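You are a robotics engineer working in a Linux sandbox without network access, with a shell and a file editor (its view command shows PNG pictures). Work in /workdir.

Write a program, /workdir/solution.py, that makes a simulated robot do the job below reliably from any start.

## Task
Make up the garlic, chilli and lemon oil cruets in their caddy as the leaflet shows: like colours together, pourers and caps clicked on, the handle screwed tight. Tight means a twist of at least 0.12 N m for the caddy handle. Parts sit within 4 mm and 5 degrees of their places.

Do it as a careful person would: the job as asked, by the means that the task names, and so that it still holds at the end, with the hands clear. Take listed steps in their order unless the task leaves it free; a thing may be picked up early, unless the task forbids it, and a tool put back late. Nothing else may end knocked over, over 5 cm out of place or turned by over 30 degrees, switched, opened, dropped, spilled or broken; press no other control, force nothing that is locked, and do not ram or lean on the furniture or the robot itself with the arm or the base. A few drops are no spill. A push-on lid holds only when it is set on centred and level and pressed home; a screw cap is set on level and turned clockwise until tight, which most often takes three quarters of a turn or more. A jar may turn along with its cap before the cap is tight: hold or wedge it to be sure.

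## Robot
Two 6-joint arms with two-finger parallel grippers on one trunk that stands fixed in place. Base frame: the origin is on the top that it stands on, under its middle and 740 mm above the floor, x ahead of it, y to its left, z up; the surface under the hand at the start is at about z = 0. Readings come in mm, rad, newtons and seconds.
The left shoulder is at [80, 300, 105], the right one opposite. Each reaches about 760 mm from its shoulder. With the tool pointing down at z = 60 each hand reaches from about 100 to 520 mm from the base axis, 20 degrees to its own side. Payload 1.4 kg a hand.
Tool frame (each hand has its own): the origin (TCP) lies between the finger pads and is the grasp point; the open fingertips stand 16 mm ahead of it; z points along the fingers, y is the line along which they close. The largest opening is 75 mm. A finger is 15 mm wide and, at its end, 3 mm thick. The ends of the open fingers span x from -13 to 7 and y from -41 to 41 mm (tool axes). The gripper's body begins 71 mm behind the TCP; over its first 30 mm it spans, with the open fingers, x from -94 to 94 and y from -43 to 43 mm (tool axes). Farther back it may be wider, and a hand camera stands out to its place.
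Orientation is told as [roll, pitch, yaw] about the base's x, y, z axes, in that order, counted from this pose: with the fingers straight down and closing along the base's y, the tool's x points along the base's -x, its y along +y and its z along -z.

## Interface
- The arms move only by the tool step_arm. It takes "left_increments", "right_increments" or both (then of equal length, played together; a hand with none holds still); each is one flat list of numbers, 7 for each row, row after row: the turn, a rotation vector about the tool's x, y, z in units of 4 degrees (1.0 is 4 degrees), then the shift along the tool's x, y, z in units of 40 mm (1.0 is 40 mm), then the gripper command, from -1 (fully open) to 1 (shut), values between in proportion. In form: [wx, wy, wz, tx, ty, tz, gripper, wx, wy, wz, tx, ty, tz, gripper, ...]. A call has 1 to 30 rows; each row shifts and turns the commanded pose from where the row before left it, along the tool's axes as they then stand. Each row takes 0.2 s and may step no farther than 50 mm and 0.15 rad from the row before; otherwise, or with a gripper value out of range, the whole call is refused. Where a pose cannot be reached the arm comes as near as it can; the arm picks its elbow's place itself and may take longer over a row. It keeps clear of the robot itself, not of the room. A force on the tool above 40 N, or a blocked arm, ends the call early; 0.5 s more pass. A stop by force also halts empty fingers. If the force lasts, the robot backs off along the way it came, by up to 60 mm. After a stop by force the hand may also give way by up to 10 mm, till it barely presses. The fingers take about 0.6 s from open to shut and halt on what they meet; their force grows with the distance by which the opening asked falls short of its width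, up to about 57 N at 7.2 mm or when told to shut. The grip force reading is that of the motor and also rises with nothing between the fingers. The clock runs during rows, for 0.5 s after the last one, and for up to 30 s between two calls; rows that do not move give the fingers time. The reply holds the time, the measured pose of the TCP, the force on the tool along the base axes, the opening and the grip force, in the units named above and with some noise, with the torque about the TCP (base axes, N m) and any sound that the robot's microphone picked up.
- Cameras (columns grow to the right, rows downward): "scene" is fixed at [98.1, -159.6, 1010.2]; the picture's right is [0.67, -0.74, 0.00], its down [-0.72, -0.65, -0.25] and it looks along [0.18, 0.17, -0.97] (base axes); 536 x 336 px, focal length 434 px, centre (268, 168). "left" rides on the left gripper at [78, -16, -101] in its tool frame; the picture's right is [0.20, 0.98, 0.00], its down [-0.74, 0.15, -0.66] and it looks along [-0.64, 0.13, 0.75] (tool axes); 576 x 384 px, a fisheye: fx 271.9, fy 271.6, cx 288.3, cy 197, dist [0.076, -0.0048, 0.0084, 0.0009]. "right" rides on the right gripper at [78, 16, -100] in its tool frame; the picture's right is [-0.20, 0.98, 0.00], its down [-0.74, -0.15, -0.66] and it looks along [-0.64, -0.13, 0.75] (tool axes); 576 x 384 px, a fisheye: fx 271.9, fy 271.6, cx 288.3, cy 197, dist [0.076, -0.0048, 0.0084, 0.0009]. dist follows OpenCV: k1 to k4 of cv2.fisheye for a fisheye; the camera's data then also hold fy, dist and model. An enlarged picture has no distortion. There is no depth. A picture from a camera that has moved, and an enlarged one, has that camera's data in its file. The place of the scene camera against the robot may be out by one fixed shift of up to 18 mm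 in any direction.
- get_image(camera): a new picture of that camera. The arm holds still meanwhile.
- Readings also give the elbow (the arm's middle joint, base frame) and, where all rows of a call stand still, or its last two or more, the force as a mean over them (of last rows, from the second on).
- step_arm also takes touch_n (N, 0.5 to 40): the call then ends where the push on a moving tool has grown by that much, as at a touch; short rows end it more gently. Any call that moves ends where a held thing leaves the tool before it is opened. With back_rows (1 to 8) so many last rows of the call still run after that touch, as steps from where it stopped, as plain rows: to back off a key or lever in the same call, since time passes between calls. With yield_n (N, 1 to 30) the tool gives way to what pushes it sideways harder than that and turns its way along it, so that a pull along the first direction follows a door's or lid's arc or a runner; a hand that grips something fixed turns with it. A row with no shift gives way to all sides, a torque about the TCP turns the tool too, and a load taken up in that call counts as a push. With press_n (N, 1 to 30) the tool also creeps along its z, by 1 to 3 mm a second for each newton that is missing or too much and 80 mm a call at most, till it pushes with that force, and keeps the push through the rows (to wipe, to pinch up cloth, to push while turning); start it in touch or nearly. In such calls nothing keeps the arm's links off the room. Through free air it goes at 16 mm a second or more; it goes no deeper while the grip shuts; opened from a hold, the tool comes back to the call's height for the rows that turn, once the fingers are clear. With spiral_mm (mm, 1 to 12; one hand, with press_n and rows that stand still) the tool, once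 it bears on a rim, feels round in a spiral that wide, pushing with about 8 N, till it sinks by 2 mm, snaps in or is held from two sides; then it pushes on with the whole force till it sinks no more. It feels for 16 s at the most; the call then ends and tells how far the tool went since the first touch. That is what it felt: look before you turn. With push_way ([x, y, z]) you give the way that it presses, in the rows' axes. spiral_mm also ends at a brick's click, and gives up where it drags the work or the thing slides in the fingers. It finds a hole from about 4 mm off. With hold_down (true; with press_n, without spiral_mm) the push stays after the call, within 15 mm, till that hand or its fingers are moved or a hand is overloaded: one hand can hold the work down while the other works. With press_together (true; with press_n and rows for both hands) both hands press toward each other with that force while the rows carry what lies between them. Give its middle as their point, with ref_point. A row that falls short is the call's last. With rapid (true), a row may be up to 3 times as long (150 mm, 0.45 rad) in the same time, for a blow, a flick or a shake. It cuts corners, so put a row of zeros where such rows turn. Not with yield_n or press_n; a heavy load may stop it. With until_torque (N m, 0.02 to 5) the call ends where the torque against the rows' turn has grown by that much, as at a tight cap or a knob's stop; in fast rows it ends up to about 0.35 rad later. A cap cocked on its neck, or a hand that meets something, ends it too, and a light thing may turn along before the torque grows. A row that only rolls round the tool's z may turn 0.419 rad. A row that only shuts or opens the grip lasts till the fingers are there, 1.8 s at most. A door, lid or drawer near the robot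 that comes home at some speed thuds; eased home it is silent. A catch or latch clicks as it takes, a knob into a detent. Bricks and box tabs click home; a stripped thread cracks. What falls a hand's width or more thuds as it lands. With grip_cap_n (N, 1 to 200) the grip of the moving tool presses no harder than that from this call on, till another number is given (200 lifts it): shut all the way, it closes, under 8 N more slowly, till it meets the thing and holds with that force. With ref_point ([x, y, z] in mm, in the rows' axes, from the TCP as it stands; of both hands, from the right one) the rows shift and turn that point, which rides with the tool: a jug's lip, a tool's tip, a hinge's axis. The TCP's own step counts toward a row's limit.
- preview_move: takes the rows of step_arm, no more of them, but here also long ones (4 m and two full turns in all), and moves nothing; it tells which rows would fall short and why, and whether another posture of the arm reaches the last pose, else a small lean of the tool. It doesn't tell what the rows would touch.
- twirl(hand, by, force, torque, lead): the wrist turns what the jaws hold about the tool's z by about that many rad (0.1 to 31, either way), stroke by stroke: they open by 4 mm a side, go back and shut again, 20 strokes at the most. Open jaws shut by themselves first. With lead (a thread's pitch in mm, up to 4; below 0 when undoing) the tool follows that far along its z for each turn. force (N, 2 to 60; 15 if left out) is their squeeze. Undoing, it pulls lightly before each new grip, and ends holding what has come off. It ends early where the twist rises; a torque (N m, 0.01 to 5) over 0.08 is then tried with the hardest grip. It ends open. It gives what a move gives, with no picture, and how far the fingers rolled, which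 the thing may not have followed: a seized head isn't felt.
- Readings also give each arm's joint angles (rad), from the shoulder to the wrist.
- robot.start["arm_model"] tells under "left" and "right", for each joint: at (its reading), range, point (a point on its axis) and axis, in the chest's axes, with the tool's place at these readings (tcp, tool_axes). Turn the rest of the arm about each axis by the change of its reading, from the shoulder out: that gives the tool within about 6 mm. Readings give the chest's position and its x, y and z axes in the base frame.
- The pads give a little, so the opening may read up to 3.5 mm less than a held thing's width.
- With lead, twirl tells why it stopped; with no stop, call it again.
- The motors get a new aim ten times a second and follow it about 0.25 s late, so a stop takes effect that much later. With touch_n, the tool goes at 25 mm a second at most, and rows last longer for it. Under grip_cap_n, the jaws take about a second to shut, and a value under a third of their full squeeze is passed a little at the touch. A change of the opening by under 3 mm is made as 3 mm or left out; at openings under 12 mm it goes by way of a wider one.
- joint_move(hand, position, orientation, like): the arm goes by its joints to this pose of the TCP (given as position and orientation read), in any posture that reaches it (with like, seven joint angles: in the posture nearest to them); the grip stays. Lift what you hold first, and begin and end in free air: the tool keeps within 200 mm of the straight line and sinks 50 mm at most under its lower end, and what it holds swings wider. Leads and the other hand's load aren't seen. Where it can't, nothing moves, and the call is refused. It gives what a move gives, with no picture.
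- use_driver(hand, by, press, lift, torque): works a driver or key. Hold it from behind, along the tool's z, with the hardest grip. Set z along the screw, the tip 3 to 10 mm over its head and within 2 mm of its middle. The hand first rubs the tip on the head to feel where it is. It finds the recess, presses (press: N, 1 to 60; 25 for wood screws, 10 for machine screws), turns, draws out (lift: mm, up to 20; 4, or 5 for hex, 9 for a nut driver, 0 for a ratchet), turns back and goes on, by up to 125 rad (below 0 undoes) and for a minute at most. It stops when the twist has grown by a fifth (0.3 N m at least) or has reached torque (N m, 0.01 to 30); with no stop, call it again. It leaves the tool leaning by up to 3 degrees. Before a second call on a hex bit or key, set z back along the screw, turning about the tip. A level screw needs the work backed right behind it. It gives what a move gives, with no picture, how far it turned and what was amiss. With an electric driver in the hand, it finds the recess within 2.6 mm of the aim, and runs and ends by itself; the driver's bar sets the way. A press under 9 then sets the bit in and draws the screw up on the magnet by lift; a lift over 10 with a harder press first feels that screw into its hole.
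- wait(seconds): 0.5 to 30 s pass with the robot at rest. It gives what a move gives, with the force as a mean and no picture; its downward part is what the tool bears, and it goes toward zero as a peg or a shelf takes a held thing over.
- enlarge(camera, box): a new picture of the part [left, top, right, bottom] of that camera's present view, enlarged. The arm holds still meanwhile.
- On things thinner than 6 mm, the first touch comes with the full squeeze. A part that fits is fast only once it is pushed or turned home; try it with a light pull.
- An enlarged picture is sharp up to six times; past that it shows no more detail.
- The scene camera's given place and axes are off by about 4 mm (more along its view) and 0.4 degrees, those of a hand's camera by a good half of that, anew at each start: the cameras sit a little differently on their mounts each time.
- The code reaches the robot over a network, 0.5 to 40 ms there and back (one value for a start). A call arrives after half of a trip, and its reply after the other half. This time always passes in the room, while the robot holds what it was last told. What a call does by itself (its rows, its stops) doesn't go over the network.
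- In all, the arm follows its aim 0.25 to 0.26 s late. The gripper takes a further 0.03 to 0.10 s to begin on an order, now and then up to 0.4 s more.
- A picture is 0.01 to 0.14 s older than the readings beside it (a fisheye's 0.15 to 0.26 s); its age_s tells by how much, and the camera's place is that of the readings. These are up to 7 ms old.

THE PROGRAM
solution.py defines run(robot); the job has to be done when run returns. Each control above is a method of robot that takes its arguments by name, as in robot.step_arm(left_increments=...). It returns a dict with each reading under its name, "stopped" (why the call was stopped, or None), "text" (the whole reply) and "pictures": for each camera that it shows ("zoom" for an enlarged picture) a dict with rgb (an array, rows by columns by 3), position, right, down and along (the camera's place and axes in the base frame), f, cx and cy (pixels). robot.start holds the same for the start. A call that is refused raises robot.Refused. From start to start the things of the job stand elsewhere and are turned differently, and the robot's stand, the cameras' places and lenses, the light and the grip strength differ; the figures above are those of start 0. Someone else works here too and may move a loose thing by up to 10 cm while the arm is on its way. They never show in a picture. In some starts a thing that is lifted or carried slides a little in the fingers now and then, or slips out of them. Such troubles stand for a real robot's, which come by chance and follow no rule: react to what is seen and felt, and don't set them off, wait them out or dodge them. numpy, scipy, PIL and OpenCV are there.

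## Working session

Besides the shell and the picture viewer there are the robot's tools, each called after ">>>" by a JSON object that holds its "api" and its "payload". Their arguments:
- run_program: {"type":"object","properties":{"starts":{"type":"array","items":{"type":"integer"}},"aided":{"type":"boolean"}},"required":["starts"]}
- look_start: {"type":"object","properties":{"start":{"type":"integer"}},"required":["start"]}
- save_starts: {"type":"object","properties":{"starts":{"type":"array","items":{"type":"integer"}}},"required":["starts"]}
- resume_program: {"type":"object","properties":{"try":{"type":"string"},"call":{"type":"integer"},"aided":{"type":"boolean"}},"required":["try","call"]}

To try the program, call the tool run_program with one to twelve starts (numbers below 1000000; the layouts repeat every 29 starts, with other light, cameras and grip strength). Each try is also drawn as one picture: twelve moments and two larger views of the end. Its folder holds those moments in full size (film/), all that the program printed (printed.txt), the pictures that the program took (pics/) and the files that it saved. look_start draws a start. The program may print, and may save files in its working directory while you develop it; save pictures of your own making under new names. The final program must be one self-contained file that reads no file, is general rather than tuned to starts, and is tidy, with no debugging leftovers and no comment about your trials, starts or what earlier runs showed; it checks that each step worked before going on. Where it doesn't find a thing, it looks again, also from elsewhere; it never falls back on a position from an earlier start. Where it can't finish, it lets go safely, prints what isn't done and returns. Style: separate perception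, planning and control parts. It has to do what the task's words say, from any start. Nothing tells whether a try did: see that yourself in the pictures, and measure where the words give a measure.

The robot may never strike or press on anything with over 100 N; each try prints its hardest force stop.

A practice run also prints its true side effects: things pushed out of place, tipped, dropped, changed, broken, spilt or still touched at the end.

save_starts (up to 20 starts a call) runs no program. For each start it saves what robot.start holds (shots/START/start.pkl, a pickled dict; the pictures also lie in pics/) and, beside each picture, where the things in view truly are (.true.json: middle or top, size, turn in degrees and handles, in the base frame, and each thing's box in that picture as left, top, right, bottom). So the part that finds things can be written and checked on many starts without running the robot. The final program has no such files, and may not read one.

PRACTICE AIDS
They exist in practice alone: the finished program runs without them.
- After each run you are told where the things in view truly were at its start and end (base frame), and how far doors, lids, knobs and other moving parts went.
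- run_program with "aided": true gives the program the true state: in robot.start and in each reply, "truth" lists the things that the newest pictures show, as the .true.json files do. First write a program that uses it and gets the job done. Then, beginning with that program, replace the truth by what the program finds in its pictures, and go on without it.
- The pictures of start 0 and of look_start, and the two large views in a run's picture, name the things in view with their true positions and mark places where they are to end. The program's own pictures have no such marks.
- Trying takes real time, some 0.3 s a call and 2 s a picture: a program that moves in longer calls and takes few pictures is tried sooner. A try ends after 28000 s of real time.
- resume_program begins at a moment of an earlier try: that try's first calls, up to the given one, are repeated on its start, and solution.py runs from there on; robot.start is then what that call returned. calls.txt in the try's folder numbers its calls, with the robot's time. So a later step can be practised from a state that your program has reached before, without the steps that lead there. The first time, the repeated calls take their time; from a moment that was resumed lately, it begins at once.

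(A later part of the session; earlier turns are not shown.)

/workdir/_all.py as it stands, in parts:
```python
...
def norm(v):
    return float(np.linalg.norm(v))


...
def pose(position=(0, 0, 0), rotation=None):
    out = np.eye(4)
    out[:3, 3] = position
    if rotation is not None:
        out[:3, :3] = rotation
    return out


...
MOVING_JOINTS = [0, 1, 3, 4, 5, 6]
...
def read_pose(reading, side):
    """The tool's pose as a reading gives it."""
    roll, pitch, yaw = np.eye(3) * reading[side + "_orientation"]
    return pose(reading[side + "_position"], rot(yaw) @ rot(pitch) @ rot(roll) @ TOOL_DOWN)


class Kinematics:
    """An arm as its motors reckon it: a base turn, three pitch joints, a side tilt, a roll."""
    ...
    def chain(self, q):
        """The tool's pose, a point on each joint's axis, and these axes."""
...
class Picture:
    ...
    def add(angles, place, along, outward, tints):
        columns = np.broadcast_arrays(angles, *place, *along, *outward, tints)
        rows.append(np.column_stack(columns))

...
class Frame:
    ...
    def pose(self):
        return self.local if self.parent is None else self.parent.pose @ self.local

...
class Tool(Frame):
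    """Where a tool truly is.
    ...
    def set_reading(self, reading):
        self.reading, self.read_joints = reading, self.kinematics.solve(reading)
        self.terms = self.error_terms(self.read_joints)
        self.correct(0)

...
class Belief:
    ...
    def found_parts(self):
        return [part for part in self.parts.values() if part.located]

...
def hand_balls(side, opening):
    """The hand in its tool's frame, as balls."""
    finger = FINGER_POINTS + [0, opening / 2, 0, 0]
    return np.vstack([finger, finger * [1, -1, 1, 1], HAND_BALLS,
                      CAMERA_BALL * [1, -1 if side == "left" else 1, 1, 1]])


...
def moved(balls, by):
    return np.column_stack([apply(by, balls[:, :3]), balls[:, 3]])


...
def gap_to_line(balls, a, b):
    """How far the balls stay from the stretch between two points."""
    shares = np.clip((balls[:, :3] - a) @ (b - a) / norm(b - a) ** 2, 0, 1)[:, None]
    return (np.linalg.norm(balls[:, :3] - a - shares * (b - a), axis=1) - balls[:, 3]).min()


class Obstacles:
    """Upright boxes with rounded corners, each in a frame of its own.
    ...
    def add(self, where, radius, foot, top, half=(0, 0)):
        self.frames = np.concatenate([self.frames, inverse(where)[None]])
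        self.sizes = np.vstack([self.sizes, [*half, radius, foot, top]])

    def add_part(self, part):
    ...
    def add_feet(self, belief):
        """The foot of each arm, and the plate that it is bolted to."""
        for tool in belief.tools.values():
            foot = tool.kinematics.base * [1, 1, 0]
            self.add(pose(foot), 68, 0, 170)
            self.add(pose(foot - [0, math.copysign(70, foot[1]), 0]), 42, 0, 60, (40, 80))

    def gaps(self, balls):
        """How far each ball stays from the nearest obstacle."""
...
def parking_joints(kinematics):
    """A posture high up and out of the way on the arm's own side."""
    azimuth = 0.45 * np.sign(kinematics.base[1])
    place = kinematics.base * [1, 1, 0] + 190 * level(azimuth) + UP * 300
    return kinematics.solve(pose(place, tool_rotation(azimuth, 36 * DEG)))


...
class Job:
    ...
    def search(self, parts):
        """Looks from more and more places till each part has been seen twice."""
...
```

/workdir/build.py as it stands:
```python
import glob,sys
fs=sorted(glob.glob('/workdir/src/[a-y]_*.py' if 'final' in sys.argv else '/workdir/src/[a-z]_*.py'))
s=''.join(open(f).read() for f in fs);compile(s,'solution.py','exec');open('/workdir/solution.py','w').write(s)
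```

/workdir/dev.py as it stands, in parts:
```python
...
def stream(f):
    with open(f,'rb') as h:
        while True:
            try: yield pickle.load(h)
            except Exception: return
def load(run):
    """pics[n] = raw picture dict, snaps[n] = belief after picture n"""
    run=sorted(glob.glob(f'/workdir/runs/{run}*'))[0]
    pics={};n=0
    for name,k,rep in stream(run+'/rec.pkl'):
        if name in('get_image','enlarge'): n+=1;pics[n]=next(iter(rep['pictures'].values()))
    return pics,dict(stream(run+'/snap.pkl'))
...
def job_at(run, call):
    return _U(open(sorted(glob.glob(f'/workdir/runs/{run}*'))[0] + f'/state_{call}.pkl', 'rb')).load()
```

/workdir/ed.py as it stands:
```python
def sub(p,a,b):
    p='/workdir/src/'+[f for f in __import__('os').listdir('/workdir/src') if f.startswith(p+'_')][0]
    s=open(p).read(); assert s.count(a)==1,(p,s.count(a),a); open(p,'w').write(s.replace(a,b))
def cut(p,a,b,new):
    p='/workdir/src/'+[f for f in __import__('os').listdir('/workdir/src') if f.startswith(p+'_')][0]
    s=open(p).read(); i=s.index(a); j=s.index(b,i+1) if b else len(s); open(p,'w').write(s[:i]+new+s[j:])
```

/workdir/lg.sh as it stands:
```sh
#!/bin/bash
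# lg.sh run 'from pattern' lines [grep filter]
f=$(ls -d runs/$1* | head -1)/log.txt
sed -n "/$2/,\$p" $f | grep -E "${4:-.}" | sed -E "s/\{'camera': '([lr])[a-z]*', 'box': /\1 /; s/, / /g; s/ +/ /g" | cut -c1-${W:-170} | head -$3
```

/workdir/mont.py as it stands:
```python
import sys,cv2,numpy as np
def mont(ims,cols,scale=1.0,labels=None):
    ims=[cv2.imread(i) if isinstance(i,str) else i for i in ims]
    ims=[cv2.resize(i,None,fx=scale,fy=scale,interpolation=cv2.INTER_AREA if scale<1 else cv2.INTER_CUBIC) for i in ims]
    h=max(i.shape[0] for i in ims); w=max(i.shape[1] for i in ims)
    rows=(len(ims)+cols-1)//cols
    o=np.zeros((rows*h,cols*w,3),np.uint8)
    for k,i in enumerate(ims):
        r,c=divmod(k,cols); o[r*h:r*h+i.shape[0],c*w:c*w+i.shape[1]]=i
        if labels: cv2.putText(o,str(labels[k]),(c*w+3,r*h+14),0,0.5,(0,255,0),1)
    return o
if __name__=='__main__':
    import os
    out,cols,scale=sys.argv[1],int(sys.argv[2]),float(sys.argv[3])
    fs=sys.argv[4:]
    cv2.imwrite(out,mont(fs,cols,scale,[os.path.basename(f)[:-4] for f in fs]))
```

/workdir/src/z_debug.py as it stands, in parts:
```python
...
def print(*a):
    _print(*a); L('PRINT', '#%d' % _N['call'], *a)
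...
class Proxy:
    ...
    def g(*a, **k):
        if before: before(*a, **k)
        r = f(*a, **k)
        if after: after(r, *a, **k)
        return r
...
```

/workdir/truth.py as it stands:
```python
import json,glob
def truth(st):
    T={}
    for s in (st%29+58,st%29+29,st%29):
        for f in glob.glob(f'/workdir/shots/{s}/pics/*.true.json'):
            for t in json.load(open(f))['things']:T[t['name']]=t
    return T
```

View /workdir/m.png

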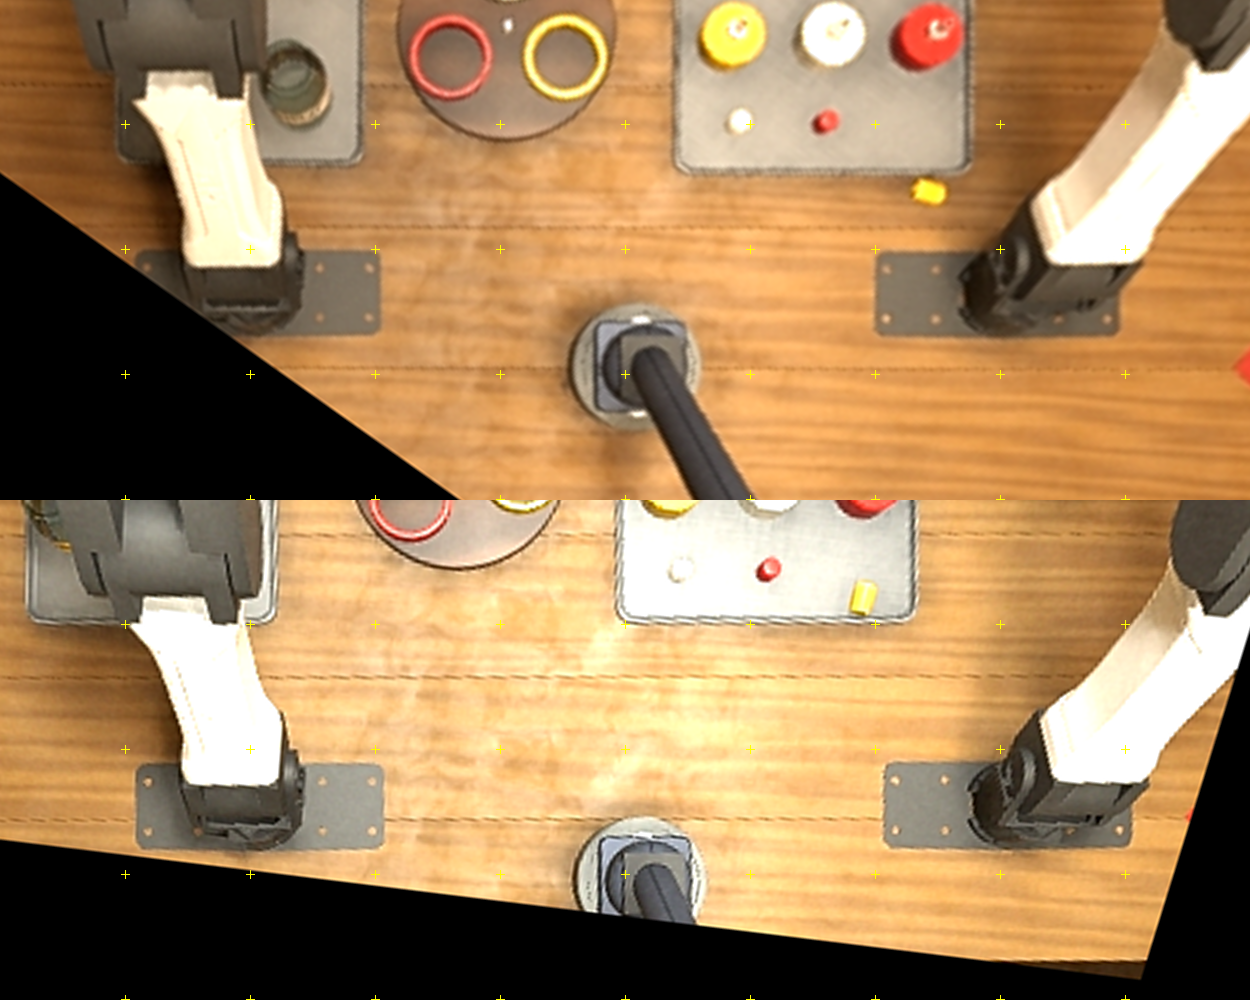

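```bash
cd /workdir && cat > t24.py <<'E'
exec(open('t19.py').read().split("\nif __"+"name__")[0])
def f2(s,q,op=75):
    T,pts,_=K[s].chain(q);hb=moved(hand_balls(s,op),T);sg=np.sign(K[s].base[1]);out=[]
    o=Obstacles();o.add(pose([*K[s].base[:2],0]),0,0,110);out.append(o.gaps(hb).min())
    a,b=pts[1],pts[2];out.append(gap_to_line(hb,a,b))
    for top in (10,67):
        o=Obstacles()
        for z in np.linspace(2,top,12): o.add(pose([60,sg*300,0]),0,0,z,(34,100-(z*65/67 if top>10 else 0)))
        out.append(o.gaps(hb).min())
    o=Obstacles();o.add(pose([60,sg*300,0]),0,0,67,(34,100));out.append(o.gaps(hb).min())
    return *out,(np.hypot(*hb[:,:2].T)-hb[:,3]).min()
if __name__=='__main__':
  B=np.array([f2(s,q) for s,q,_ in bad]);B=B[B[:,-1]>58];O=np.array([f2(s,q) for s,q in ok])
  print(B[B[:,1]>50].round())
  print(np.percentile(O,[0,.3,1,3,10],axis=0).round())
  for run in sorted(glob.glob('runs/02[46]*')):
    F=[];bl=[]
    for i,(n,k,r) in enumerate(stream(run+'/rec.pkl')):
        if n!='step_arm': continue
        side='left' if 'left_increments' in k else 'right'
        (bl if 'body' in r['text'] else F).append(f2(side,np.array(r[side+'_joint angles'])[MOVING_JOINTS],r[side+'_width']))
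    F=np.array(F);print(run,F.min(axis=0).round(),np.unique((np.array(bl)/5).round()*5,axis=0).tolist())
E
python3 t24.py
```

```text
[ 60.  300.  105.2]
Counter({'every row is in reach': 268, "the arm would meet the robot's body": 172})
[[ 69.  52.  45.  22.   0.  94.]
 [ 94.  75.  29.  26.   0.  75.]
 [ 85.  66.  27.  13.   6. 124.]
 [ 60.  52.  74.  41.  41. 195.]
 [ 83.  65.  24.  17.   0. 124.]
 [ 70.  73.  19.  13.  11. 107.]
 [ 77.  58.  25.  30.   0.  95.]
 [ 86.  71.  15.  17.   0. 111.]
 [ 75.  64.  43.  20.   0. 121.]
 [106. 104.  32.  32.   3.  59.]
 [ 74.  56.  45.  25.   6. 114.]
 [ 98.  83.  39.  45.   3.  81.]
 [ 79.  65.  36.  14.   0. 146.]
 [ 73.  54.  37.  21. -17. 205.]
 [ 68.  56.  35.  17. -22.  78.]
 [ 89.  80.  41.  22.   8. 151.]
 [ 85.  67.  29.  34.   0. 120.]
 [ 73.  56.  38.  27.  -5. 362.]
 [ 71.  53.  47.  22.   0.  83.]]
[[ 29.  24.  -5.  -5. -19.  14.]
 [ 46.  25.  18.  10.  -9.  26.]
 [ 51.  29.  30.  22.   0.  39.]
 [ 56.  32.  40.  29.   7.  54.]
 [ 65.  41.  55.  41.  21.  91.]]
runs/024_start2 [75. 47. 12. 18. -2. 67.] [[105.0, 95.0, 10.0, 20.0, -0.0, 185.0]]
runs/024_start22 [ 88.  53. 124.  82.  67.  85.] []
runs/024_start28 [65. 46. 55. 34. -2. 50.] []
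runs/024_start30 [86. 71. 60. 54. 54. 73.] []
runs/024_start5 [ 87.  71.  57.  54.   8. 107.] []
runs/024_start9 [ 87.  72. 101.  78.  69. 119.] []
runs/026_start3 [67. 51. 60. 31.  3. 79.] [[70.0, 55.0, 60.0, 30.0, 5.0, 100.0], [70.0, 55.0, 60.0, 30.0, 5.0, 105.0], [70.0, 55.0, 60.0, 35.0, 5.0, 100.0]]
runs/026_start6 [73. 51. 37. 36. -1. 68.] [[80.0, 60.0, 60.0, 40.0, 5.0, 115.0], [80.0, 60.0, 60.0, 45.0, 5.0, 115.0], [100.0, 85.0, 55.0, 45.0, 0.0, 75.0], [100.0, 85.0, 55.0, 50.0, 0.0, 75.0]]
```

```bash
cd /workdir && python3 - <<'E'
from ed import *
sub('e','''            self.add(pose(foot), 68, 0, 170)
            self.add(pose(foot - [0, math.copysign(70, foot[1]), 0]), 42, 0, 60, (40, 80))
''','''            self.add(pose(foot), 56, 0, 170)
            self.add(pose(foot), 9, 0, 76, (34, 100))
''')
sub('e','The foot of each arm, and the plate that it is bolted to.','The foot of each arm, and the room over its plate that the robot keeps clear of.')
E
python3 t25.py 25 | tail -32; python3 t2.py "[25,2,14,23]" 0 x;python3 t2.py "[25]" 180 x
```

```text
left tilt 90 cost 13.5 w 22 True
left 2
right tilt 55 cost 10.0 w 16 False
right tilt 55 cost 11.5 w 16 False
right tilt 50 cost 9.5 w 16 False
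right tilt 60 cost 9.8 w 16 False
right tilt 60 cost 9.9 w 16 False
right 42
onward [array([ 240., -185.,    4.]), array([ 240., -135.,    4.]), array([210., -95.,   4.]), array([270., -95.,   4.])]
laid 8
left tilt -90 cost 12.6 w 16 False
left tilt -90 cost 14.4 w 16 True
left tilt 90 cost 13.5 w 22 True
left 3
right tilt -105 cost 8.2 w 16 False
right tilt -120 cost 7.4 w 16 False
right tilt -105 cost 6.7 w 16 True
right tilt -120 cost 8.9 w 16 True
right tilt -90 cost 11.6 w 16 True
right 11
[[  3.9 -40.8 -24.3  55.   16.6  16. ]
 [  3.8 -41.4 -23.8  50.   17.3  16. ]
 [  3.8 -45.  -21.7  45.   18.2  16. ]
 [  3.8 -41.6 -25.7  60.   16.2  16. ]
 [  3.8 -45.  -20.3  45.   17.5  16. ]
 [  3.8 -45.  -20.6  45.   17.6  16. ]
 [  3.7 -31.1 -33.3 -65.   19.2  16. ]
 [  3.7 -33.7 -35.5 -65.   19.3  16. ]
 [  3.7  -0.7 -10.8 -90.   25.2  16. ]
 [  3.7 -40.6 -21.9  50.   16.6  16. ]
 [  3.6 -37.5 -35.1 -60.   18.8  16. ]
 [  3.6 -35.3 -33.3 -60.   18.7  16. ]]
25 2s yca:r60/8>[270. -95.] l11 yca:l20/0
2 22s yca:r-105/2>[ 246. -195.] l90 yca:r50/2>[ 240. -135.] l0 yca:l20/0
14 22s yca:r-105/2>[ 246. -195.] l90 yca:r50/2>[270. -95.] l0 yca:l20/0
23 20s yca:r-120/2>[ 246. -195.] l90 yca:r50/2>[ 240. -135.] l0 yca:l20/0
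25 25s yca:r-105/4>[ 246. -195.] l90 yca:r50/2>[270. -95.] l0 yca:l20/0
```

```bash
cd /workdir && ls exp.py 2>/dev/null; cat cfg.json; python3 build.py
cat > summ.sh <<'E'
#!/bin/bash
# summ.sh NNN : printed lines of a batch
for d in runs/$1_*; do echo "== $d"; grep -E "^PRINT" $d/log.txt | cut -c7-${W:-130} | head -${N:-14}; done
E
chmod +x summ.sh
```

```text
{}
```

>>> {"api": "run_program", "payload": {"starts": [141,118,130,139]}}

```text
start 141: the program ran to its end; ended at 1179 s after 715 calls; force stops 0; side effects: none; picture: runs/028_start141/film.png
truly, at the start (base frame, mm): cruet caddy middle [270.0, 100.0, 15.0], turned -90.0 degrees; garlic oil cruet middle [214.0, 265.0, 62.0], turned -90.0 degrees; garlic infuser middle [340.0, -230.0, 54.0], turned -90.0 degrees; chilli oil cruet middle [326.0, 265.0, 62.0], turned -90.0 degrees; chilli infuser middle [340.0, -80.0, 54.0], turned -90.0 degrees; lemon oil cruet middle [237.0, 363.0, 62.0], turned -90.0 degrees; lemon infuser middle [340.0, -155.0, 54.0], turned -90.0 degrees; white pourer middle [262.0, -155.0, 33.0], turned -90.0 degrees; white spout cap middle [196.0, -85.0, 15.0], turned -90.0 degrees; red pourer middle [262.0, -233.0, 33.0], turned -90.0 degrees; red spout cap middle [196.0, -155.0, 15.0], turned -90.0 degrees; yellow pourer middle [262.0, -77.0, 33.0], turned -90.0 degrees; yellow spout cap middle [142.0, -241.0, 7.0], turned -16.0 degrees; caddy handle middle [342.0, 363.0, 114.0], turned -90.0 degrees; cruet tray middle [277.0, 313.0, 13.0], turned -90.0 degrees; leaflet middle [539.0, -189.0, 133.0], turned -92.0 degrees
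truly, at the end (base frame, mm): cruet caddy middle [271.0, 102.0, 15.0], turned -93.0 degrees; garlic oil cruet middle [323.0, 99.0, 72.0], turned 126.0 degrees; garlic infuser middle [324.0, 100.0, 94.0], turned -49.0 degrees; chilli oil cruet middle [248.0, 148.0, 72.0], turned -124.0 degrees; chilli infuser middle [248.0, 148.0, 94.0], turned -95.0 degrees; lemon oil cruet middle [243.0, 58.0, 72.0], turned -169.0 degrees; lemon infuser middle [243.0, 58.0, 94.0], turned -64.0 degrees; white pourer middle [323.0, 99.0, 147.0], turned -64.0 degrees; white spout cap middle [323.0, 99.0, 171.0], turned -50.0 degrees; red pourer middle [248.0, 148.0, 147.0], turned -5.0 degrees; red spout cap middle [248.0, 148.0, 171.0], turned -65.0 degrees; yellow pourer middle [243.0, 58.0, 147.0], turned -79.0 degrees; yellow spout cap middle [243.0, 58.0, 171.0], turned 126.0 degrees; caddy handle middle [271.0, 102.0, 124.0], turned -101.0 degrees; cruet tray middle [277.0, 313.0, 13.0], turned -90.0 degrees; pourer tray middle [268.0, -158.0, 13.0], turned -88.0 degrees
Trying again: the left arm did not get through: stopped in row 5 (left hand): the held thing left the tool; the commanded pose is now the measured one
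Trying again: the white cruet slipped out of the fingers
Trying again: the white cap lies otherwise than it seemed
calls 715 pics 160 cpu 159

start 118: the program ran to its end; ended at 1618 s after 725 calls; force stops 5, the hardest at 42 N; side effects: none; picture: runs/028_start118/film.png
truly, at the start (base frame, mm): cruet caddy middle [183.0, 116.0, 15.0], turned 0.0 degrees; garlic oil cruet middle [206.0, 289.0, 62.0], turned -93.0 degrees; garlic infuser middle [340.0, -230.0, 54.0], turned -90.0 degrees; chilli oil cruet middle [318.0, 284.0, 62.0], turned -93.0 degrees; chilli infuser middle [340.0, -80.0, 54.0], turned -90.0 degrees; lemon oil cruet middle [233.0, 386.0, 62.0], turned -93.0 degrees; lemon infuser middle [340.0, -155.0, 54.0], turned -90.0 degrees; white pourer middle [262.0, -155.0, 33.0], turned -90.0 degrees; white spout cap middle [196.0, -85.0, 15.0], turned -90.0 degrees; red pourer middle [262.0, -233.0, 33.0], turned -90.0 degrees; red spout cap middle [196.0, -155.0, 15.0], turned -90.0 degrees; yellow pourer middle [262.0, -77.0, 33.0], turned -90.0 degrees; yellow spout cap middle [173.0, -227.0, 12.0], turned 168.0 degrees; caddy handle middle [337.0, 381.0, 114.0], turned -93.0 degrees; cruet tray middle [270.0, 334.0, 13.0], turned -93.0 degrees; leaflet middle [543.0, -165.0, 133.0], turned -89.0 degrees
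truly, at the end (base frame, mm): cruet caddy middle [184.0, 116.0, 15.0], turned 0.0 degrees; garlic oil cruet middle [184.0, 169.0, 72.0], turned -138.0 degrees; garlic infuser middle [185.0, 170.0, 94.0], turned -29.0 degrees; chilli oil cruet middle [138.0, 91.0, 72.0], turned -169.0 degrees; chilli infuser middle [139.0, 90.0, 94.0], turned -104.0 degrees; lemon oil cruet middle [228.0, 91.0, 72.0], turned 176.0 degrees; lemon infuser middle [229.0, 90.0, 94.0], turned -59.0 degrees; white pourer middle [184.0, 169.0, 147.0], turned -74.0 degrees; white spout cap middle [184.0, 169.0, 171.0], turned -73.0 degrees; red pourer middle [138.0, 91.0, 147.0], turned -30.0 degrees; red spout cap middle [138.0, 91.0, 171.0], turned -92.0 degrees; yellow pourer middle [228.0, 91.0, 147.0], turned -132.0 degrees; yellow spout cap middle [166.0, -217.0, 11.0], turned -155.0 degrees; caddy handle middle [337.0, 381.0, 114.0], turned -93.0 degrees; cruet tray middle [270.0, 334.0, 13.0], turned -93.0 degrees; pourer tray middle [268.0, -146.0, 13.0], turned -91.0 degrees
(right hand): the force on the tool changed by as much as was asked; the commanded pose now lies on the row's line, as far along as the tool got
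Trying again: the right hand was stopped: stopped in row 3 (right hand): the force on the tool changed by as much as was asked; the commanded pose now lies on the row's line, as far along as the tool got
Trying again: the right hand was stopped: stopped in row 3 (right hand): the force on the tool changed by as much as was asked; the commanded pose now lies on the row's line, as far along as the tool got
Trying again: the right hand was stopped: stopped in row 3 (right hand): the force on the tool changed by as much as was asked; the commanded pose now lies on the row's line, as far along as the tool got
Trying again: the right hand was stopped: stopped in row 3 (right hand): the force on the tool changed by as much as was asked; the commanded pose now lies on the row's line, as far along as the tool got
Trying again: the right hand was stopped: stopped in row 3 (right hand): the force on the tool changed by as much as was asked; the commanded pose now lies on the row's line, as far along as the tool got
Trying again: the right hand was stopped: stopped in row 3 (right hand): the force on the tool changed by as much as was asked; the commanded pose now lies on the row's line, as far along as the tool got
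Trying again: the right hand was stopped: stopped in row 2 (right hand): the force on the tool passed its limit at 42 N (the readings are from after the stop); the commanded pose is now the measured one
Trying again: the right hand was stopped: stopped in row 3 (right hand): the force on the tool changed by as much as was asked; the commanded pose now lies on the row's line, as far along as the tool got
Trying again: the right hand was stopped: stopped in row 3 (right hand): the force on the tool changed by as much as was asked; the commanded pose now lies on the row's line, as far along as the tool got
Trying again: the right hand was stopped: stopped in row 3 (right hand): the force on the tool changed by as much as was asked; the commanded pose now lies on the row's line, as far along as the tool got
Trying again: the right hand was stopped: stopped in row 3 (right hand): the force on the tool changed by as much as was asked; the commanded pose now lies on the row's line, as far along as the tool got
Stopped, since the yellow cap will not go to its place. Not done: yellow cap, handle
calls 725 pics 215 cpu 799

start 130: the program ran to its end; ended at 1198 s after 756 calls; force stops 4, the hardest at 42 N; side effects: none; picture: runs/028_start130/film.png
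truly, at the start (base frame, mm): cruet caddy middle [285.0, 89.0, 15.0], turned -89.0 degrees; garlic oil cruet middle [232.0, 274.0, 62.0], turned -85.0 degrees; garlic infuser middle [340.0, -230.0, 54.0], turned -90.0 degrees; chilli oil cruet middle [344.0, 283.0, 62.0], turned -85.0 degrees; chilli infuser middle [340.0, -80.0, 54.0], turned -90.0 degrees; lemon oil cruet middle [246.0, 373.0, 62.0], turned -85.0 degrees; lemon infuser middle [340.0, -155.0, 54.0], turned -90.0 degrees; white pourer middle [262.0, -155.0, 33.0], turned -90.0 degrees; white spout cap middle [196.0, -85.0, 15.0], turned -90.0 degrees; red pourer middle [262.0, -233.0, 33.0], turned -90.0 degrees; red spout cap middle [196.0, -155.0, 15.0], turned -90.0 degrees; yellow pourer middle [262.0, -77.0, 33.0], turned -90.0 degrees; yellow spout cap middle [179.0, -194.0, 12.0], turned -115.0 degrees; caddy handle middle [351.0, 382.0, 114.0], turned -85.0 degrees; cruet tray middle [290.0, 327.0, 13.0], turned -85.0 degrees; pourer tray middle [270.0, -155.0, 13.0], turned -90.0 degrees
truly, at the end (base frame, mm): cruet caddy middle [286.0, 92.0, 15.0], turned -91.0 degrees; garlic oil cruet middle [338.0, 91.0, 72.0], turned -146.0 degrees; garlic infuser middle [338.0, 91.0, 94.0], turned -45.0 degrees; chilli oil cruet middle [262.0, 138.0, 72.0], turned -131.0 degrees; chilli infuser middle [262.0, 137.0, 94.0], turned -75.0 degrees; lemon oil cruet middle [260.0, 47.0, 72.0], turned 165.0 degrees; lemon infuser middle [260.0, 48.0, 94.0], turned -61.0 degrees; white pourer middle [338.0, 91.0, 147.0], turned -74.0 degrees; white spout cap middle [338.0, 91.0, 171.0], turned -64.0 degrees; red pourer middle [262.0, 138.0, 147.0], turned -30.0 degrees; red spout cap middle [262.0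, 138.0, 171.0], turned -61.0 degrees; yellow pourer middle [260.0, 47.0, 147.0], turned -91.0 degrees; yellow spout cap middle [260.0, 47.0, 171.0], turned -162.0 degrees; caddy handle middle [286.0, 92.0, 124.0], turned -89.0 degrees; cruet tray middle [290.0, 327.0, 13.0], turned -85.0 degrees; pourer tray middle [267.0, -156.0, 13.0], turned -90.0 degrees
Trying again: the white cap lies otherwise than it seemed
Trying again: the right hand was stopped: stopped in row 2 (right hand): the force on the tool passed its limit at 42 N (the readings are from after the stop); the commanded pose is now the measured one
Trying again: the right hand was stopped: stopped in row 2 (right hand): the force on the tool passed its limit at 42 N (the readings are from after the stop); the commanded pose is now the measured one
Trying again: the right hand was stopped: stopped in row 2 (right hand): the force on the tool passed its limit at 42 N (the readings are from after the stop); the commanded pose is now the measured one
Trying again: the right hand was stopped: stopped in row 2 (right hand): the force on the tool passed its limit at 40 N (the readings are from after the stop); the commanded pose is now the measured one
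calls 756 pics 168 cpu 147

start 139: the program ran to its end; ended at 351 s after 207 calls; force stops 0; side effects: none; picture: runs/028_start139/film.png
truly, at the start (base frame, mm): cruet caddy middle [175.0, 91.0, 15.0], turned 3.0 degrees; garlic oil cruet middle [212.0, 274.0, 62.0], turned -97.0 degrees; garlic infuser middle [340.0, -230.0, 54.0], turned -90.0 degrees; chilli oil cruet middle [323.0, 261.0, 62.0], turned -97.0 degrees; chilli infuser middle [340.0, -80.0, 54.0], turned -90.0 degrees; lemon oil cruet middle [245.0, 369.0, 62.0], turned -97.0 degrees; lemon infuser middle [340.0, -155.0, 54.0], turned -90.0 degrees; white pourer middle [262.0, -155.0, 33.0], turned -90.0 degrees; white spout cap middle [196.0, -85.0, 15.0], turned -90.0 degrees; red pourer middle [262.0, -233.0, 33.0], turned -90.0 degrees; red spout cap middle [196.0, -155.0, 15.0], turned -90.0 degrees; yellow pourer middle [262.0, -77.0, 33.0], turned -90.0 degrees; yellow spout cap middle [185.0, -243.0, 12.0], turned -120.0 degrees; caddy handle middle [349.0, 357.0, 114.0], turned -97.0 degrees; cruet tray middle [279.0, 315.0, 13.0], turned -97.0 degrees; leaflet middle [534.0, -178.0, 133.0], turned -83.0 degrees
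truly, at the end (base frame, mm): cruet caddy middle [175.0, 91.0, 15.0], turned 3.0 degrees; garlic oil cruet middle [172.0, 143.0, 72.0], turned -154.0 degrees; garlic infuser middle [172.0, 143.0, 94.0], turned -24.0 degrees; chilli oil cruet middle [132.0, 64.0, 72.0], turned -169.0 degrees; chilli infuser middle [340.0, -80.0, 54.0], turned -90.0 degrees; lemon oil cruet middle [221.0, 68.0, 72.0], turned -154.0 degrees; lemon infuser middle [340.0, -155.0, 54.0], turned -90.0 degrees; white pourer middle [262.0, -155.0, 33.0], turned -90.0 degrees; white spout cap middle [196.0, -85.0, 15.0], turned -90.0 degrees; red pourer middle [262.0, -233.0, 33.0], turned -90.0 degrees; red spout cap middle [196.0, -155.0, 15.0], turned -90.0 degrees; yellow pourer middle [262.0, -77.0, 33.0], turned -90.0 degrees; yellow spout cap middle [185.0, -246.0, 11.0], turned -84.0 degrees; caddy handle middle [349.0, 357.0, 114.0], turned -97.0 degrees; cruet tray middle [279.0, 315.0, 13.0], turned -97.0 degrees; pourer tray middle [270.0, -155.0, 13.0], turned -90.0 degrees
Trying again: the red cruet is not where it was
Trying again: the left arm gets no farther this way
Trying again: the left arm gets no farther this way
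Trying again: the left arm gets no farther this way
Trying again: the left arm gets no farther this way
Trying again: the left arm gets no farther this way
Trying again: the left arm gets no farther this way
Trying again: the left arm gets no farther this way
Trying again: the left arm gets no farther this way
Trying again: the left arm gets no farther this way
Trying again: the left arm gets no farther this way
Trying again: the left arm gets no farther this way
Trying again: the left arm gets no farther this way
Trying again: the left arm gets no farther this way
Trying again: the left arm gets no farther this way
Trying again: the left arm gets no farther this way
Trying again: the left arm gets no farther this way
Trying again: the left arm gets no farther this way
Trying again: the left arm gets no farther this way
Trying again: the left arm gets no farther this way
Trying again: the left arm gets no farther this way
Trying again: the left arm gets no farther this way
Trying again: the left arm gets no farther this way
Trying again: the left arm gets no farther this way
Stopped, since the white infuser will not go to its place. Not done: white infuser, red infuser, yellow infuser, white pourer, red pourer, yellow pourer, white cap, red cap, yellow cap, handle
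calls 207 pics 59 cpu 89
```

```bash
cd /workdir; W=220 ./lg.sh 028_start139 'PLAN white infuser' 70 '^(PLAN|==|PRINT|#.*step|.*REL)' | tail -45
```

```text
#146 step r n=2 t=260.2 p=[335.8 -232.3 162.3] F=[-0.5 -0.2 -0.9] M=[0.02 -0.02 -0.02] w=46.0 
#147 step r n=4 t=261.6 p=[334.8 -231.8 136.9] F=[0.6 0.0 0.0] M=[-0.03 -0.02 -0.01] w=46.0 
#149 step r n=3 t=263.4 p=[335.3 -231.1 114.9] F=[0.1 -0.5 0.8] M=[-0.02 0.02 0.04] w=46.0 {'touch_n': 12} 
#150 step r n=2 t=264.3 p=[335.7 -230.3 115.0] F=[0.5 -0.3 -0.5] M=[-0.05 -0.02 0.01] w=46.0 
== close_on ['' 'white infuser'] cpu 75
#152 step r n=3 t=266.4 p=[335.9 -230.0 115.0] F=[-0.21 -0.29 0.69] M=[0.03 0.04 -0.01] w=23.4 
#153 step r n=4 t=268.2 p=[334.6 -230.5 143.0] F=[-1.4 0.3 -1.4] M=[-0.02 -0.08 -0.03] w=23.2 
== carry ['white infuser'] cpu 75
#154 step r n=27 t=274.4 p=[171.4 144.9 259.4] F=[0.7 1.0 0.0] M=[-0.03 0.04 0.01] w=23.2 
== insert ['' 'white infuser'] cpu 76
#156 step r n=2 t=276.1 p=[171.2 144.7 258.0] F=[-0.9 0.1 -0.1] M=[0.01 0.0 -0.01] w=23.2 
#157 step r n=2 t=277.0 p=[171.3 145.4 260.9] F=[0.6 3.0 1.6] M=[-0.02 -0.01 0.02] w=23.2 
 REL white infuser off [-0.53 2.35 93.31] lean 0.2 sig [0.83 0.27 0.91] true 
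#159 step r n=2 t=278.3 p=[171.8 143.6 256.1] F=[-0.7 1.5 1.4] M=[-0.01 -0.02 0.0] w=23.2 
 REL white infuser off [-1. -0.78 87.87] lean 0.4 sig [0.71 0.24 0.76] true 
#161 step l n=8 t=281.4 p=[191.7 299.5 178.5] F=[1.9 1.7 1.9] M=[-0.04 0.04 -0.08] w=74.7 
 REL white infuser off [-0.94 -0.7 87.81] lean 0.4 sig [0.71 0.24 0.75] true 
#164 step l n=30 t=290.7 p=[288.0 208.6 408.0] F=[-0.5 -0.1 -1.5] M=[0.03 -0.09 -0.07] w=74.7 left hand out of reach approached as far as the arm can: row 23 (row 23: the arm would meet the other arm; short by 13.0 mm an
#165 step l n=17 t=291.7 p=[288.3 208.8 407.7] F=[-1.7 -0.6 0.7] M=[0.01 0.0 -0.08] w=74.7 left hand out of reach approached as far as the arm can: row 2 (row 2: the arm would meet the other arm; short by 6.0 mm and 0.03
#166 step l n=18 t=296.0 p=[243.6 249.3 155.5] F=[-0.1 -0.1 0.0] M=[-0.01 0.0 0.02] w=74.7 
 REL white infuser off [ 1.53 -0.9 87.33] lean 0.3 sig [0.47 0.34 0.23] true 
#169 step l n=30 t=303.6 p=[223.8 376.1 285.8] F=[0.2 0.0 0.7] M=[-0.02 0.02 -0.01] w=74.7 left hand out of reach approached as far as the arm can: row 28 (row 28: joint 4 at its end (1 is at the shoulder); short by 5.0 
PRINT #169 Trying again: the left arm gets no farther this way
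== carry ['white infuser'] cpu 83
#170 step l n=3 t=304.5 p=[222.0 379.0 285.3] F=[1.0 -0.2 1.1] M=[-0.02 0.0 0.03] w=74.7 left hand out of reach approached as far as the arm can: row 2 (row 2: joint 4 at its end (1 is at the shoulder); short by 4.0 mm a
PRINT #170 Trying again: the left arm gets no farther this way
== carry ['white infuser'] cpu 83
#171 step l n=3 t=305.5 p=[221.4 380.1 284.7] F=[-0.9 1.3 1.5] M=[0.01 0.03 -0.03] w=74.7 left hand out of reach approached as far as the arm can: row 2 (row 2: joint 4 at its end (1 is at the shoulder); short by 3.0 mm 
#172 step r n=2 t=306.4 p=[173.3 141.9 271.0] F=[-0.4 -1.7 -3.3] M=[0.02 -0.01 0.0] w=23.2 
== insert ['' 'white infuser'] cpu 83
#173 step r n=2 t=307.4 p=[172.2 143.1 257.2] F=[-1.6 -0.9 -2.1] M=[0.03 -0.04 0.01] w=23.2 
#174 step r n=2 t=308.3 p=[171.5 143.0 261.9] F=[0.0 -0.5 -2.0] M=[-0.03 0.01 0.02] w=23.2 
 REL white infuser off [ 0.45 0.52 93.48] lean 0.5 sig [1.58 1.46 1.67] true 
#176 step l n=16 t=313.1 p=[330.7 169.2 173.2] F=[0.6 0.8 -0.5] M=[0.0 0.01 0.01] w=74.7 
 REL white infuser off [ 0.95 0.8 94.02] lean 0.6 sig [0.31 0.39 0.61] true 
#179 step r n=2 t=315.7 p=[171.2 142.8 256.2] F=[0.3 2.8 1.2] M=[-0.01 0.01 -0.01] w=23.2 
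 REL white infuser off [ 0.2 -1.06 87.68] lean 0.4 sig [0.49 0.21 0.46] true 
 REL white infuser off [ 0.2 -0.72 87.6 ] lean 0.4 sig [0.24 0.17 0.28] true 
#182 step l n=16 t=320.3 p=[230.5 372.4 277.8] F=[0.3 -1.8 -3.4] M=[0.05 -0.04 0.05] w=74.7 left hand out of reach approached as far as the arm can: row 14 (row 14: joint 4 at its end (1 is at the shoulder); short by 12.
PRINT #182 Trying again: the left arm gets no farther this way
== carry ['white infuser'] cpu 87
#183 step l n=3 t=321.3 p=[226.1 377.5 279.9] F=[0.8 -1.0 -1.0] M=[0.02 -0.01 0.0] w=74.7 left hand out of reach approached as far as the arm can: row 2 (row 2: joint 4 at its end (1 is at the shoulder); short by 10.0 mm
PRINT #183 Trying again: the left arm gets no farther this way
== carry ['white infuser'] cpu 87
#184 step l n=3 t=322.3 p=[223.0 379.6 281.8] F=[-0.6 -0.3 -2.3] M=[-0.03 0.0 0.04] w=74.7 left hand out of reach approached as far as the arm can: row 2 (row 2: joint 4 at its end (1 is at the shoulder); short by 8.0 mm
```

```bash
cd /workdir && W=200 ./lg.sh 028_start130 'PLAN yellow cap' 62 '^(PLAN|==|PRINT|#.*step|.*yellow cap|.*WAY)' | sed -E 's/M=\[[^]]*\]//'; python3 - <<'E'
exec(open('/workdir/dev.py').read())
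S=pickle.load(open('shots/3/start.pkl','rb'));K=Kinematics(S,'left');print(np.degrees(parking_joints(K)),np.degrees(K.limits).T)
E
```

```text
PLAN yellow cap ('right' 'cost 1.7 tilt -105 open 32' 'gap' 3.0 'w' 16 (8 'lean 90'))
#412 step l n=16 t=580.2 p=[243.6 385.8 309.3] F=[-0.2 -0.6 -0.7]  w=28.3 
 REACH right yellow cap 3.2
#413 step r n=20 t=585.1 p=[122.3 -119.0 150.4] F=[1.3 0.3 1.6]  w=74.9 
 yellow cap seen m0.83 t1.0 s0 v1.00 b0.8; d [-0.14 0.03 -0.1 ] at [ 174.4 -197.5 12.2] lean 90.1 
 REACH right yellow cap 3.0
#415 step r n=13 t=589.1 p=[183.4 -193.0 68.2] F=[-0.6 -0.5 0.2]  w=32.5 
 yellow cap seen m0.76 t1.0 s1 v1.00 b1.2; d [-0.02 -0.84 0.08] at [ 174.3 -197.5 12.1] lean 90.1 
 yellow cap seen m0.89 t0.8 s0 v1.00 b0.2; d [ 0.04 -0.07 -0.28] at [ 174.3 -197.6 12.1] lean 90.0 
 WAY False m0.90 t0.8 s0 v1.00 b0.0; m0.90 t0.8 s0 v1.00 b0.0; m0.74 t0.9 s1 v1.00 b0.0; head -168
#418 step r n=2 t=590.7 p=[182.9 -193.6 68.1] F=[-1.0 0.3 0.4]  w=32.5 
#419 step r n=3 t=591.9 p=[180.7 -194.4 47.0] F=[-1.2 -0.7 0.7]  w=32.5 
 yellow cap seen m0.93 t0.9 s1 v1.00 b1.3; d [-0.4 0.56 -0.33] at [ 174.2 -197.6 12.1] lean 90.0 
 WAY False m0.92 t0.9 s0 v1.00 b0.0; m0.92 t0.9 s0 v1.00 b0.0; m0.73 t0.9 s1 v1.00 b0.0; head -168
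#421 step r n=3 t=593.8 p=[180.5 -193.7 25.5] F=[-0.2 -0.2 0.2]  w=32.5 {'touch_n': 12} 
#422 step r n=2 t=594.7 p=[180.7 -193.9 24.6] F=[-1.2 -0.2 1.1]  w=32.5 
#423 step r n=2 t=595.7 p=[181.0 -193.5 24.1] F=[-1.4 -1.1 0.0]  w=32.5 
 yellow cap seen m0.93 t0.9 s0 v1.00 b1.3; d [ 0.11 0.18 -0.02] at [ 174.2 -197.6 12.1] lean 90.0 
 WAY False m0.93 t0.9 s0 v1.00 b0.0; m0.93 t0.9 s0 v1.00 b0.0; m0.68 t0.9 s0 v1.00 b0.0; head -167
== close_on ['' 'yellow cap'] cpu 96
#425 step r n=3 t=597.2 p=[181.5 -193.8 24.2] F=[0.16 0.33 -0.03]  w=14.2 
#426 step r n=4 t=598.6 p=[181.1 -193.6 52.7] F=[0.7 -0.2 0.1]  w=14.2 
== carry ['yellow cap'] cpu 96
#427 step r n=17 t=602.6 p=[250.3 -189.1 71.8] F=[1.0 -0.6 -0.6]  w=14.2 
 yellow cap seen m0.93 t0.9 s1 v0.48 b0.5; d [ 0.24 -0.41 -0.13] at [ 240.2 -186.3 57.8] lean 90.3 
== set_down ['' 'yellow cap' ''] cpu 97
#429 step r n=4 t=604.2 p=[251.1 -188.5 32.7] F=[0.7 1.0 0.8]  w=14.2 
#430 step r n=3 t=605.4 p=[250.7 -188.8 26.6] F=[0.5 -0.1 0.2]  w=14.2 
#431 step r n=1 t=606.1 p=[249.9 -190.1 23.8] F=[-3.0 -0.6 3.0]  w=14.2 
#432 step r n=5 t=607.7 p=[250.1 -189.6 24.2] F=[0.0 -0.6 -0.7]  w=14.2 
#433 step r n=3 t=609.0 p=[249.8 -189.7 23.2] F=[-0.7 0.01 0.19]  w=30.2 
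#434 step r n=5 t=610.6 p=[249.3 -189.5 66.4] F=[-0.2 0.5 -0.3]  w=30.2 
 yellow cap seen m0.89 t0.8 s0 v1.00 b3.7; d [-0.35 0.2 -0.62] at [ 239.6 -186.8 11.9] lean 90.0 
== pick ['yellow cap'] cpu 97
PLAN yellow cap ('right' 'cost 1.8 tilt 50 open 32' 'gap' 3.0 'w' 16 (4 'lean 0'))
 REACH right yellow cap 2.2
#436 step r n=30 t=622.4 p=[219.6 -208.0 71.9] F=[1.8 2.1 0.3]  w=33.2 
#437 step r n=12 t=625.3 p=[235.7 -180.7 70.6] F=[-0.6 0.2 -0.1]  w=33.2 
 yellow cap seen m0.91 t1.0 s0 v1.00 b2.8; d [ 0.89 1.11 -0.48] at [ 240. -186.8 11.9] lean 90.0 
 yellow cap seen m0.92 t1.0 s2 v1.00 b0.1; d [-0.18 0.1 -0.11] at [ 240.1 -186.1 11.9] lean 90.0 
 WAY False m0.95 t1.0 s0 v1.00 b0.0; m0.95 t1.0 s0 v1.00 b0.0; m0.79 t0.9 s0 v1.00 b0.0; head 120
#440 step r n=4 t=627.1 p=[237.7 -179.6 43.7] F=[-0.1 0.5 -0.1]  w=33.2 
 yellow cap seen m0.94 t1.0 s0 v1.00 b1.3; d [ 0.34 -0.06 0.21] at [ 240.2 -186.1 11.9] lean 90.0 
 WAY False m0.95 t1.0 s0 v1.00 b0.0; m0.95 t1.0 s0 v1.00 b0.0; m0.79 t0.9 s0 v1.00 b0.0; head 120
#442 step r n=3 t=629.0 p=[237.1 -180.1 31.8] F=[0.0 2.0 7.4]  w=33.1 {'touch_n': 12} 
#443 step r n=2 t=630.0 p=[237.7 -179.1 30.8] F=[0.1 0.4 14.1]  w=33.1 
#444 step r n=2 t=630.9 p=[238.1 -178.6 30.2] F=[0.6 2.4 19.5]  w=32.9 
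#445 step r n=2 t=631.9 p=[237.4 -180.6 29.4] F=[0.8 1.7 24.9]  w=32.9 
#446 step r n=2 t=632.8 p=[237.3 -181.1 28.6] F=[1.1 3.6 29.3]  w=32.9 
 yellow cap seen m0.88 t1.0 s5 v1.00 b1.0; d [-1.22 -1.2 -1.24] at [ 240.1 -186.1 11.9] lean 90.0 
 WAY False m0.94 t1.0 s0 v1.00 b0.0; m0.94 t1.0 s0 v1.00 b0.0; m0.77 t0.9 s0 v1.00 b0.0; head 120
#448 step r n=2 t=634.0 p=[237.0 -181.3 27.4] F=[2.4 4.5 32.5]  w=32.9 
#449 step r n=2 t=635.0 p=[236.8 -181.8 27.1] F=[1.4 6.1 37.1]  w=32.9 
#450 step r n=2 t=635.8 p=[235.8 -186.7 37.0] F=[0.8 0.7 1.5]  w=33.2 stopped in row 2 (right hand): the force on the tool passed its limit at 42 N (the readings are from after the 
#451 step r n=4 t=637.2 p=[236.0 -183.8 58.2] F=[0.0 -0.1 -1.3]  w=33.2 stops so far: 1 the hardest at 42 N
PRINT #451 Trying again: the right hand was stopped: stopped in row 2 (right hand): the force on the tool passed its limit at 42 N (the readings are from after the stop); the commanded pose is now the
== pick ['yellow cap'] cpu 103
PLAN yellow cap ('right' 'cost 1.8 tilt 50 open 32' 'gap' 3.0 'w' 16 (4 'lean 0'))
 REACH right yellow cap 3.6
#452 step r n=20 t=646.7 p=[210.5 -110.5 144.6] F=[-0.3 -0.2 -1.4]  w=75.0 stops so far: 1 the hardest at 42 N
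 yellow cap seen m0.64 t0.9 s1 v1.00 b1.4; m0.71 t1.0 s0 v1.00 b4.9; d [ 0.11 -1.07 0.81] at [ 240.1 -186.2 11.9] lean 90.0 
 REACH right yellow cap 2.0
[-25.78 -25.81  84.88  84.93  90.    -0.  ] [[-148.  -88.    2.  -88.    2. -118.]
 [ 173.  118.  175.   88.  178.  118.]]
```

```bash
cd /workdir && cat > t26.py <<'E'
# nearest hand points to the tray/table at a call: t26.py run statecall call
exec(open('dev.py').read())
run=sys.argv[1];call=int(sys.argv[2]);import re
sc=max(c for c in(int(re.search(r'_(\d+)\.pkl',f)[1]) for f in glob.glob(f'runs/{run}/state_*.pkl')) if c<=call)
J=job_at(run,sc);B=J.belief
for i,(n,k,r) in enumerate(stream(f'runs/{run}/rec.pkl')):
    if i==call: break
side='left' if 'left_increments' in k else 'right';t=B.tools[side];t.set_reading(read_pose(r,side))
print('tool',t.pose[:3,3],'z axis',t.pose[:3,2],'x axis',t.pose[:3,0],'tray',B.tray.pose[:3,3],'F',r[side+'_ft_force'],'M',r[side+'_torque'])
hb=hand_balls(side,r[side+'_width']);W=moved(hb,t.pose)
Obstacles.BRUSH=0
for nm,o in [('rim',B.tray),*[(p.name,p) for p in B.found_parts() if p.kind!='tray' and norm(p.middle-t.pose[:3,3])<200]]:
    O=Obstacles();O.add_part(o);g=O.gaps(W);j=g.argmin();print(nm,'%.1f'%g[j],hb[j],W[j].round())
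j=np.argsort(W[:,2]-W[:,3])[:6];print(np.column_stack([hb[j],W[j,:2],W[j,2]-W[j,3]]).round(1))
E
python3 t26.py 028_start130 443; grep -n "^#44[17] PIC" runs/028_start130/log.txt; W=200 ./lg.sh 028_start118 'PLAN yellow cap' 400 '^(PLAN|PRINT|#.*touch_n)' | sed -E 's/M=\[[^]]*\]//' | cut -c1-120 | head -30
```

```text
tool [ 236.98 -177.06   32.78] z axis [ 0.32 -0.56 -0.77] x axis [ 0.4  -0.66  0.64] tray [ 263.75 -155.99   -0.09] F [0.1, 0.4, 14.1] M [1.07, 1.14, -0.35]
rim 13.7 [-80.  31. -72.  13.] [ 155. -100.   37.   13.]
white infuser stand 68.9 [  5.6  -19.55  16.     0.  ] [ 261. -180.   24.    0.]
red infuser stand 66.6 [-40. -52. -72.  13.] [242. -84.  62.  13.]
yellow cap 6.9 [-5.6  16.55 16.    0.  ] [ 226. -191.   17.    0.]
yellow infuser stand 57.8 [  5.6  -19.55  16.     0.  ] [ 261. -180.   24.    0.]
[[  -5.6  -19.6   16.     0.   256.7 -172.3   16.8]
 [  -5.6  -16.6   16.     0.   254.2 -173.8   16.8]
 [  -5.6   16.6   16.     0.   225.7 -190.7   17. ]
 [  -5.6   19.6   16.     0.   223.2 -192.3   17.1]
 [ -10.1  -20.2   11.     0.   253.9 -166.2   17.7]
 [ -10.1  -16.6   11.     0.   250.8 -168.1   17.7]]
1077:#441 PIC 118 {'camera': 'right', 'box': [238, 117, 348, 227]}
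1085:#447 PIC 119 {'camera': 'right', 'box': [233, 117, 343, 227]}
PLAN yellow cap ('right' 'cost 4.2 tilt -119 open 32' 'gap' 3.0 'w' 16 (8 'lean 90'))
#452 step r n=3 t=650.6 p=[169.5 -236.8 28.6] F=[0.3 -1.1 7.2]  w=32.0 {'touch_n': 12} 
PRINT #462 Trying again: the right hand was stopped: stopped in row 2 (right hand): the force on the tool passed its lim
PLAN yellow cap ('right' 'cost 4.2 tilt -120 open 32' 'gap' 3.0 'w' 16 (8 'lean 90'))
#470 step r n=3 t=691.0 p=[168.2 -235.0 28.5] F=[0.4 -2.8 7.7]  w=32.3 {'touch_n': 12} stops so far: 1 the hardest at 41
PRINT #479 Trying again: the right hand was stopped: stopped in row 2 (right hand): the force on the tool passed its lim
PLAN yellow cap ('right' 'cost 4.2 tilt -120 open 32' 'gap' 3.0 'w' 16 (8 'lean 90'))
#488 step r n=3 t=734.0 p=[166.8 -233.1 29.8] F=[0.5 0.4 -0.9]  w=32.3 {'touch_n': 12} stopped in row 3 (right hand): th
PRINT #489 Trying again: the right hand was stopped: stopped in row 3 (right hand): the force on the tool changed by as 
PLAN yellow cap ('right' 'cost 4.1 tilt -120 open 32' 'gap' 3.0 'w' 16 (8 'lean 90'))
#497 step r n=3 t=773.0 p=[166.7 -233.4 29.8] F=[0.0 -0.3 0.1]  w=32.0 {'touch_n': 12} stopped in row 3 (right hand): th
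PRINT #498 Trying again: the right hand was stopped: stopped in row 3 (right hand): the force on the tool changed by as 
PLAN yellow cap ('right' 'cost 4.1 tilt -120 open 32' 'gap' 3.0 'w' 16 (8 'lean 90'))
#507 step r n=3 t=811.9 p=[166.6 -232.8 29.7] F=[-0.5 -0.7 -0.4]  w=32.0 {'touch_n': 12} stopped in row 3 (right hand): 
PRINT #508 Trying again: the right hand was stopped: stopped in row 3 (right hand): the force on the tool changed by as 
PLAN yellow cap ('right' 'cost 4.1 tilt -120 open 32' 'gap' 3.0 'w' 16 (8 'lean 90'))
#517 step r n=3 t=851.2 p=[167.2 -233.0 29.9] F=[-0.2 -0.4 0.0]  w=32.3 {'touch_n': 12} stopped in row 3 (right hand): t
PRINT #518 Trying again: the right hand was stopped: stopped in row 3 (right hand): the force on the tool changed by as 
PLAN yellow cap ('right' 'cost 4.1 tilt -120 open 32' 'gap' 3.0 'w' 16 (8 'lean 90'))
#526 step r n=3 t=892.3 p=[167.4 -232.9 29.5] F=[-0.2 0.1 0.6]  w=31.7 {'touch_n': 12} stopped in row 3 (right hand): th
PRINT #527 Trying again: the right hand was stopped: stopped in row 3 (right hand): the force on the tool changed by as 
PLAN yellow cap ('right' 'cost 4.1 tilt -120 open 32' 'gap' 3.0 'w' 16 (8 'lean 90'))
#539 step r n=3 t=946.5 p=[169.6 -232.5 28.4] F=[1.0 -1.7 5.5]  w=31.7 {'touch_n': 12} stops so far: 2 the hardest at 42
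PRINT #549 Trying again: the right hand was stopped: stopped in row 2 (right hand): the force on the tool passed its lim
PLAN yellow cap ('right' 'cost 3.7 tilt -120 open 32' 'gap' 3.0 'w' 16 (8 'lean 90'))
#557 step r n=3 t=992.7 p=[166.3 -230.1 29.4] F=[0.4 0.0 -0.3]  w=31.7 {'touch_n': 12} stopped in row 3 (right hand): th
PRINT #558 Trying again: the right hand was stopped: stopped in row 3 (right hand): the force on the tool changed by as 
PLAN yellow cap ('right' 'cost 3.8 tilt -120 open 32' 'gap' 3.0 'w' 16 (8 'lean 90'))
#567 step r n=3 t=1029.2 p=[167.4 -229.9 29.3] F=[-0.5 -0.2 0.3]  w=32.0 {'touch_n': 12} stopped in row 3 (right hand): 
PRINT #568 Trying again: the right hand was stopped: stopped in row 3 (right hand): the force on the tool changed by as 
```

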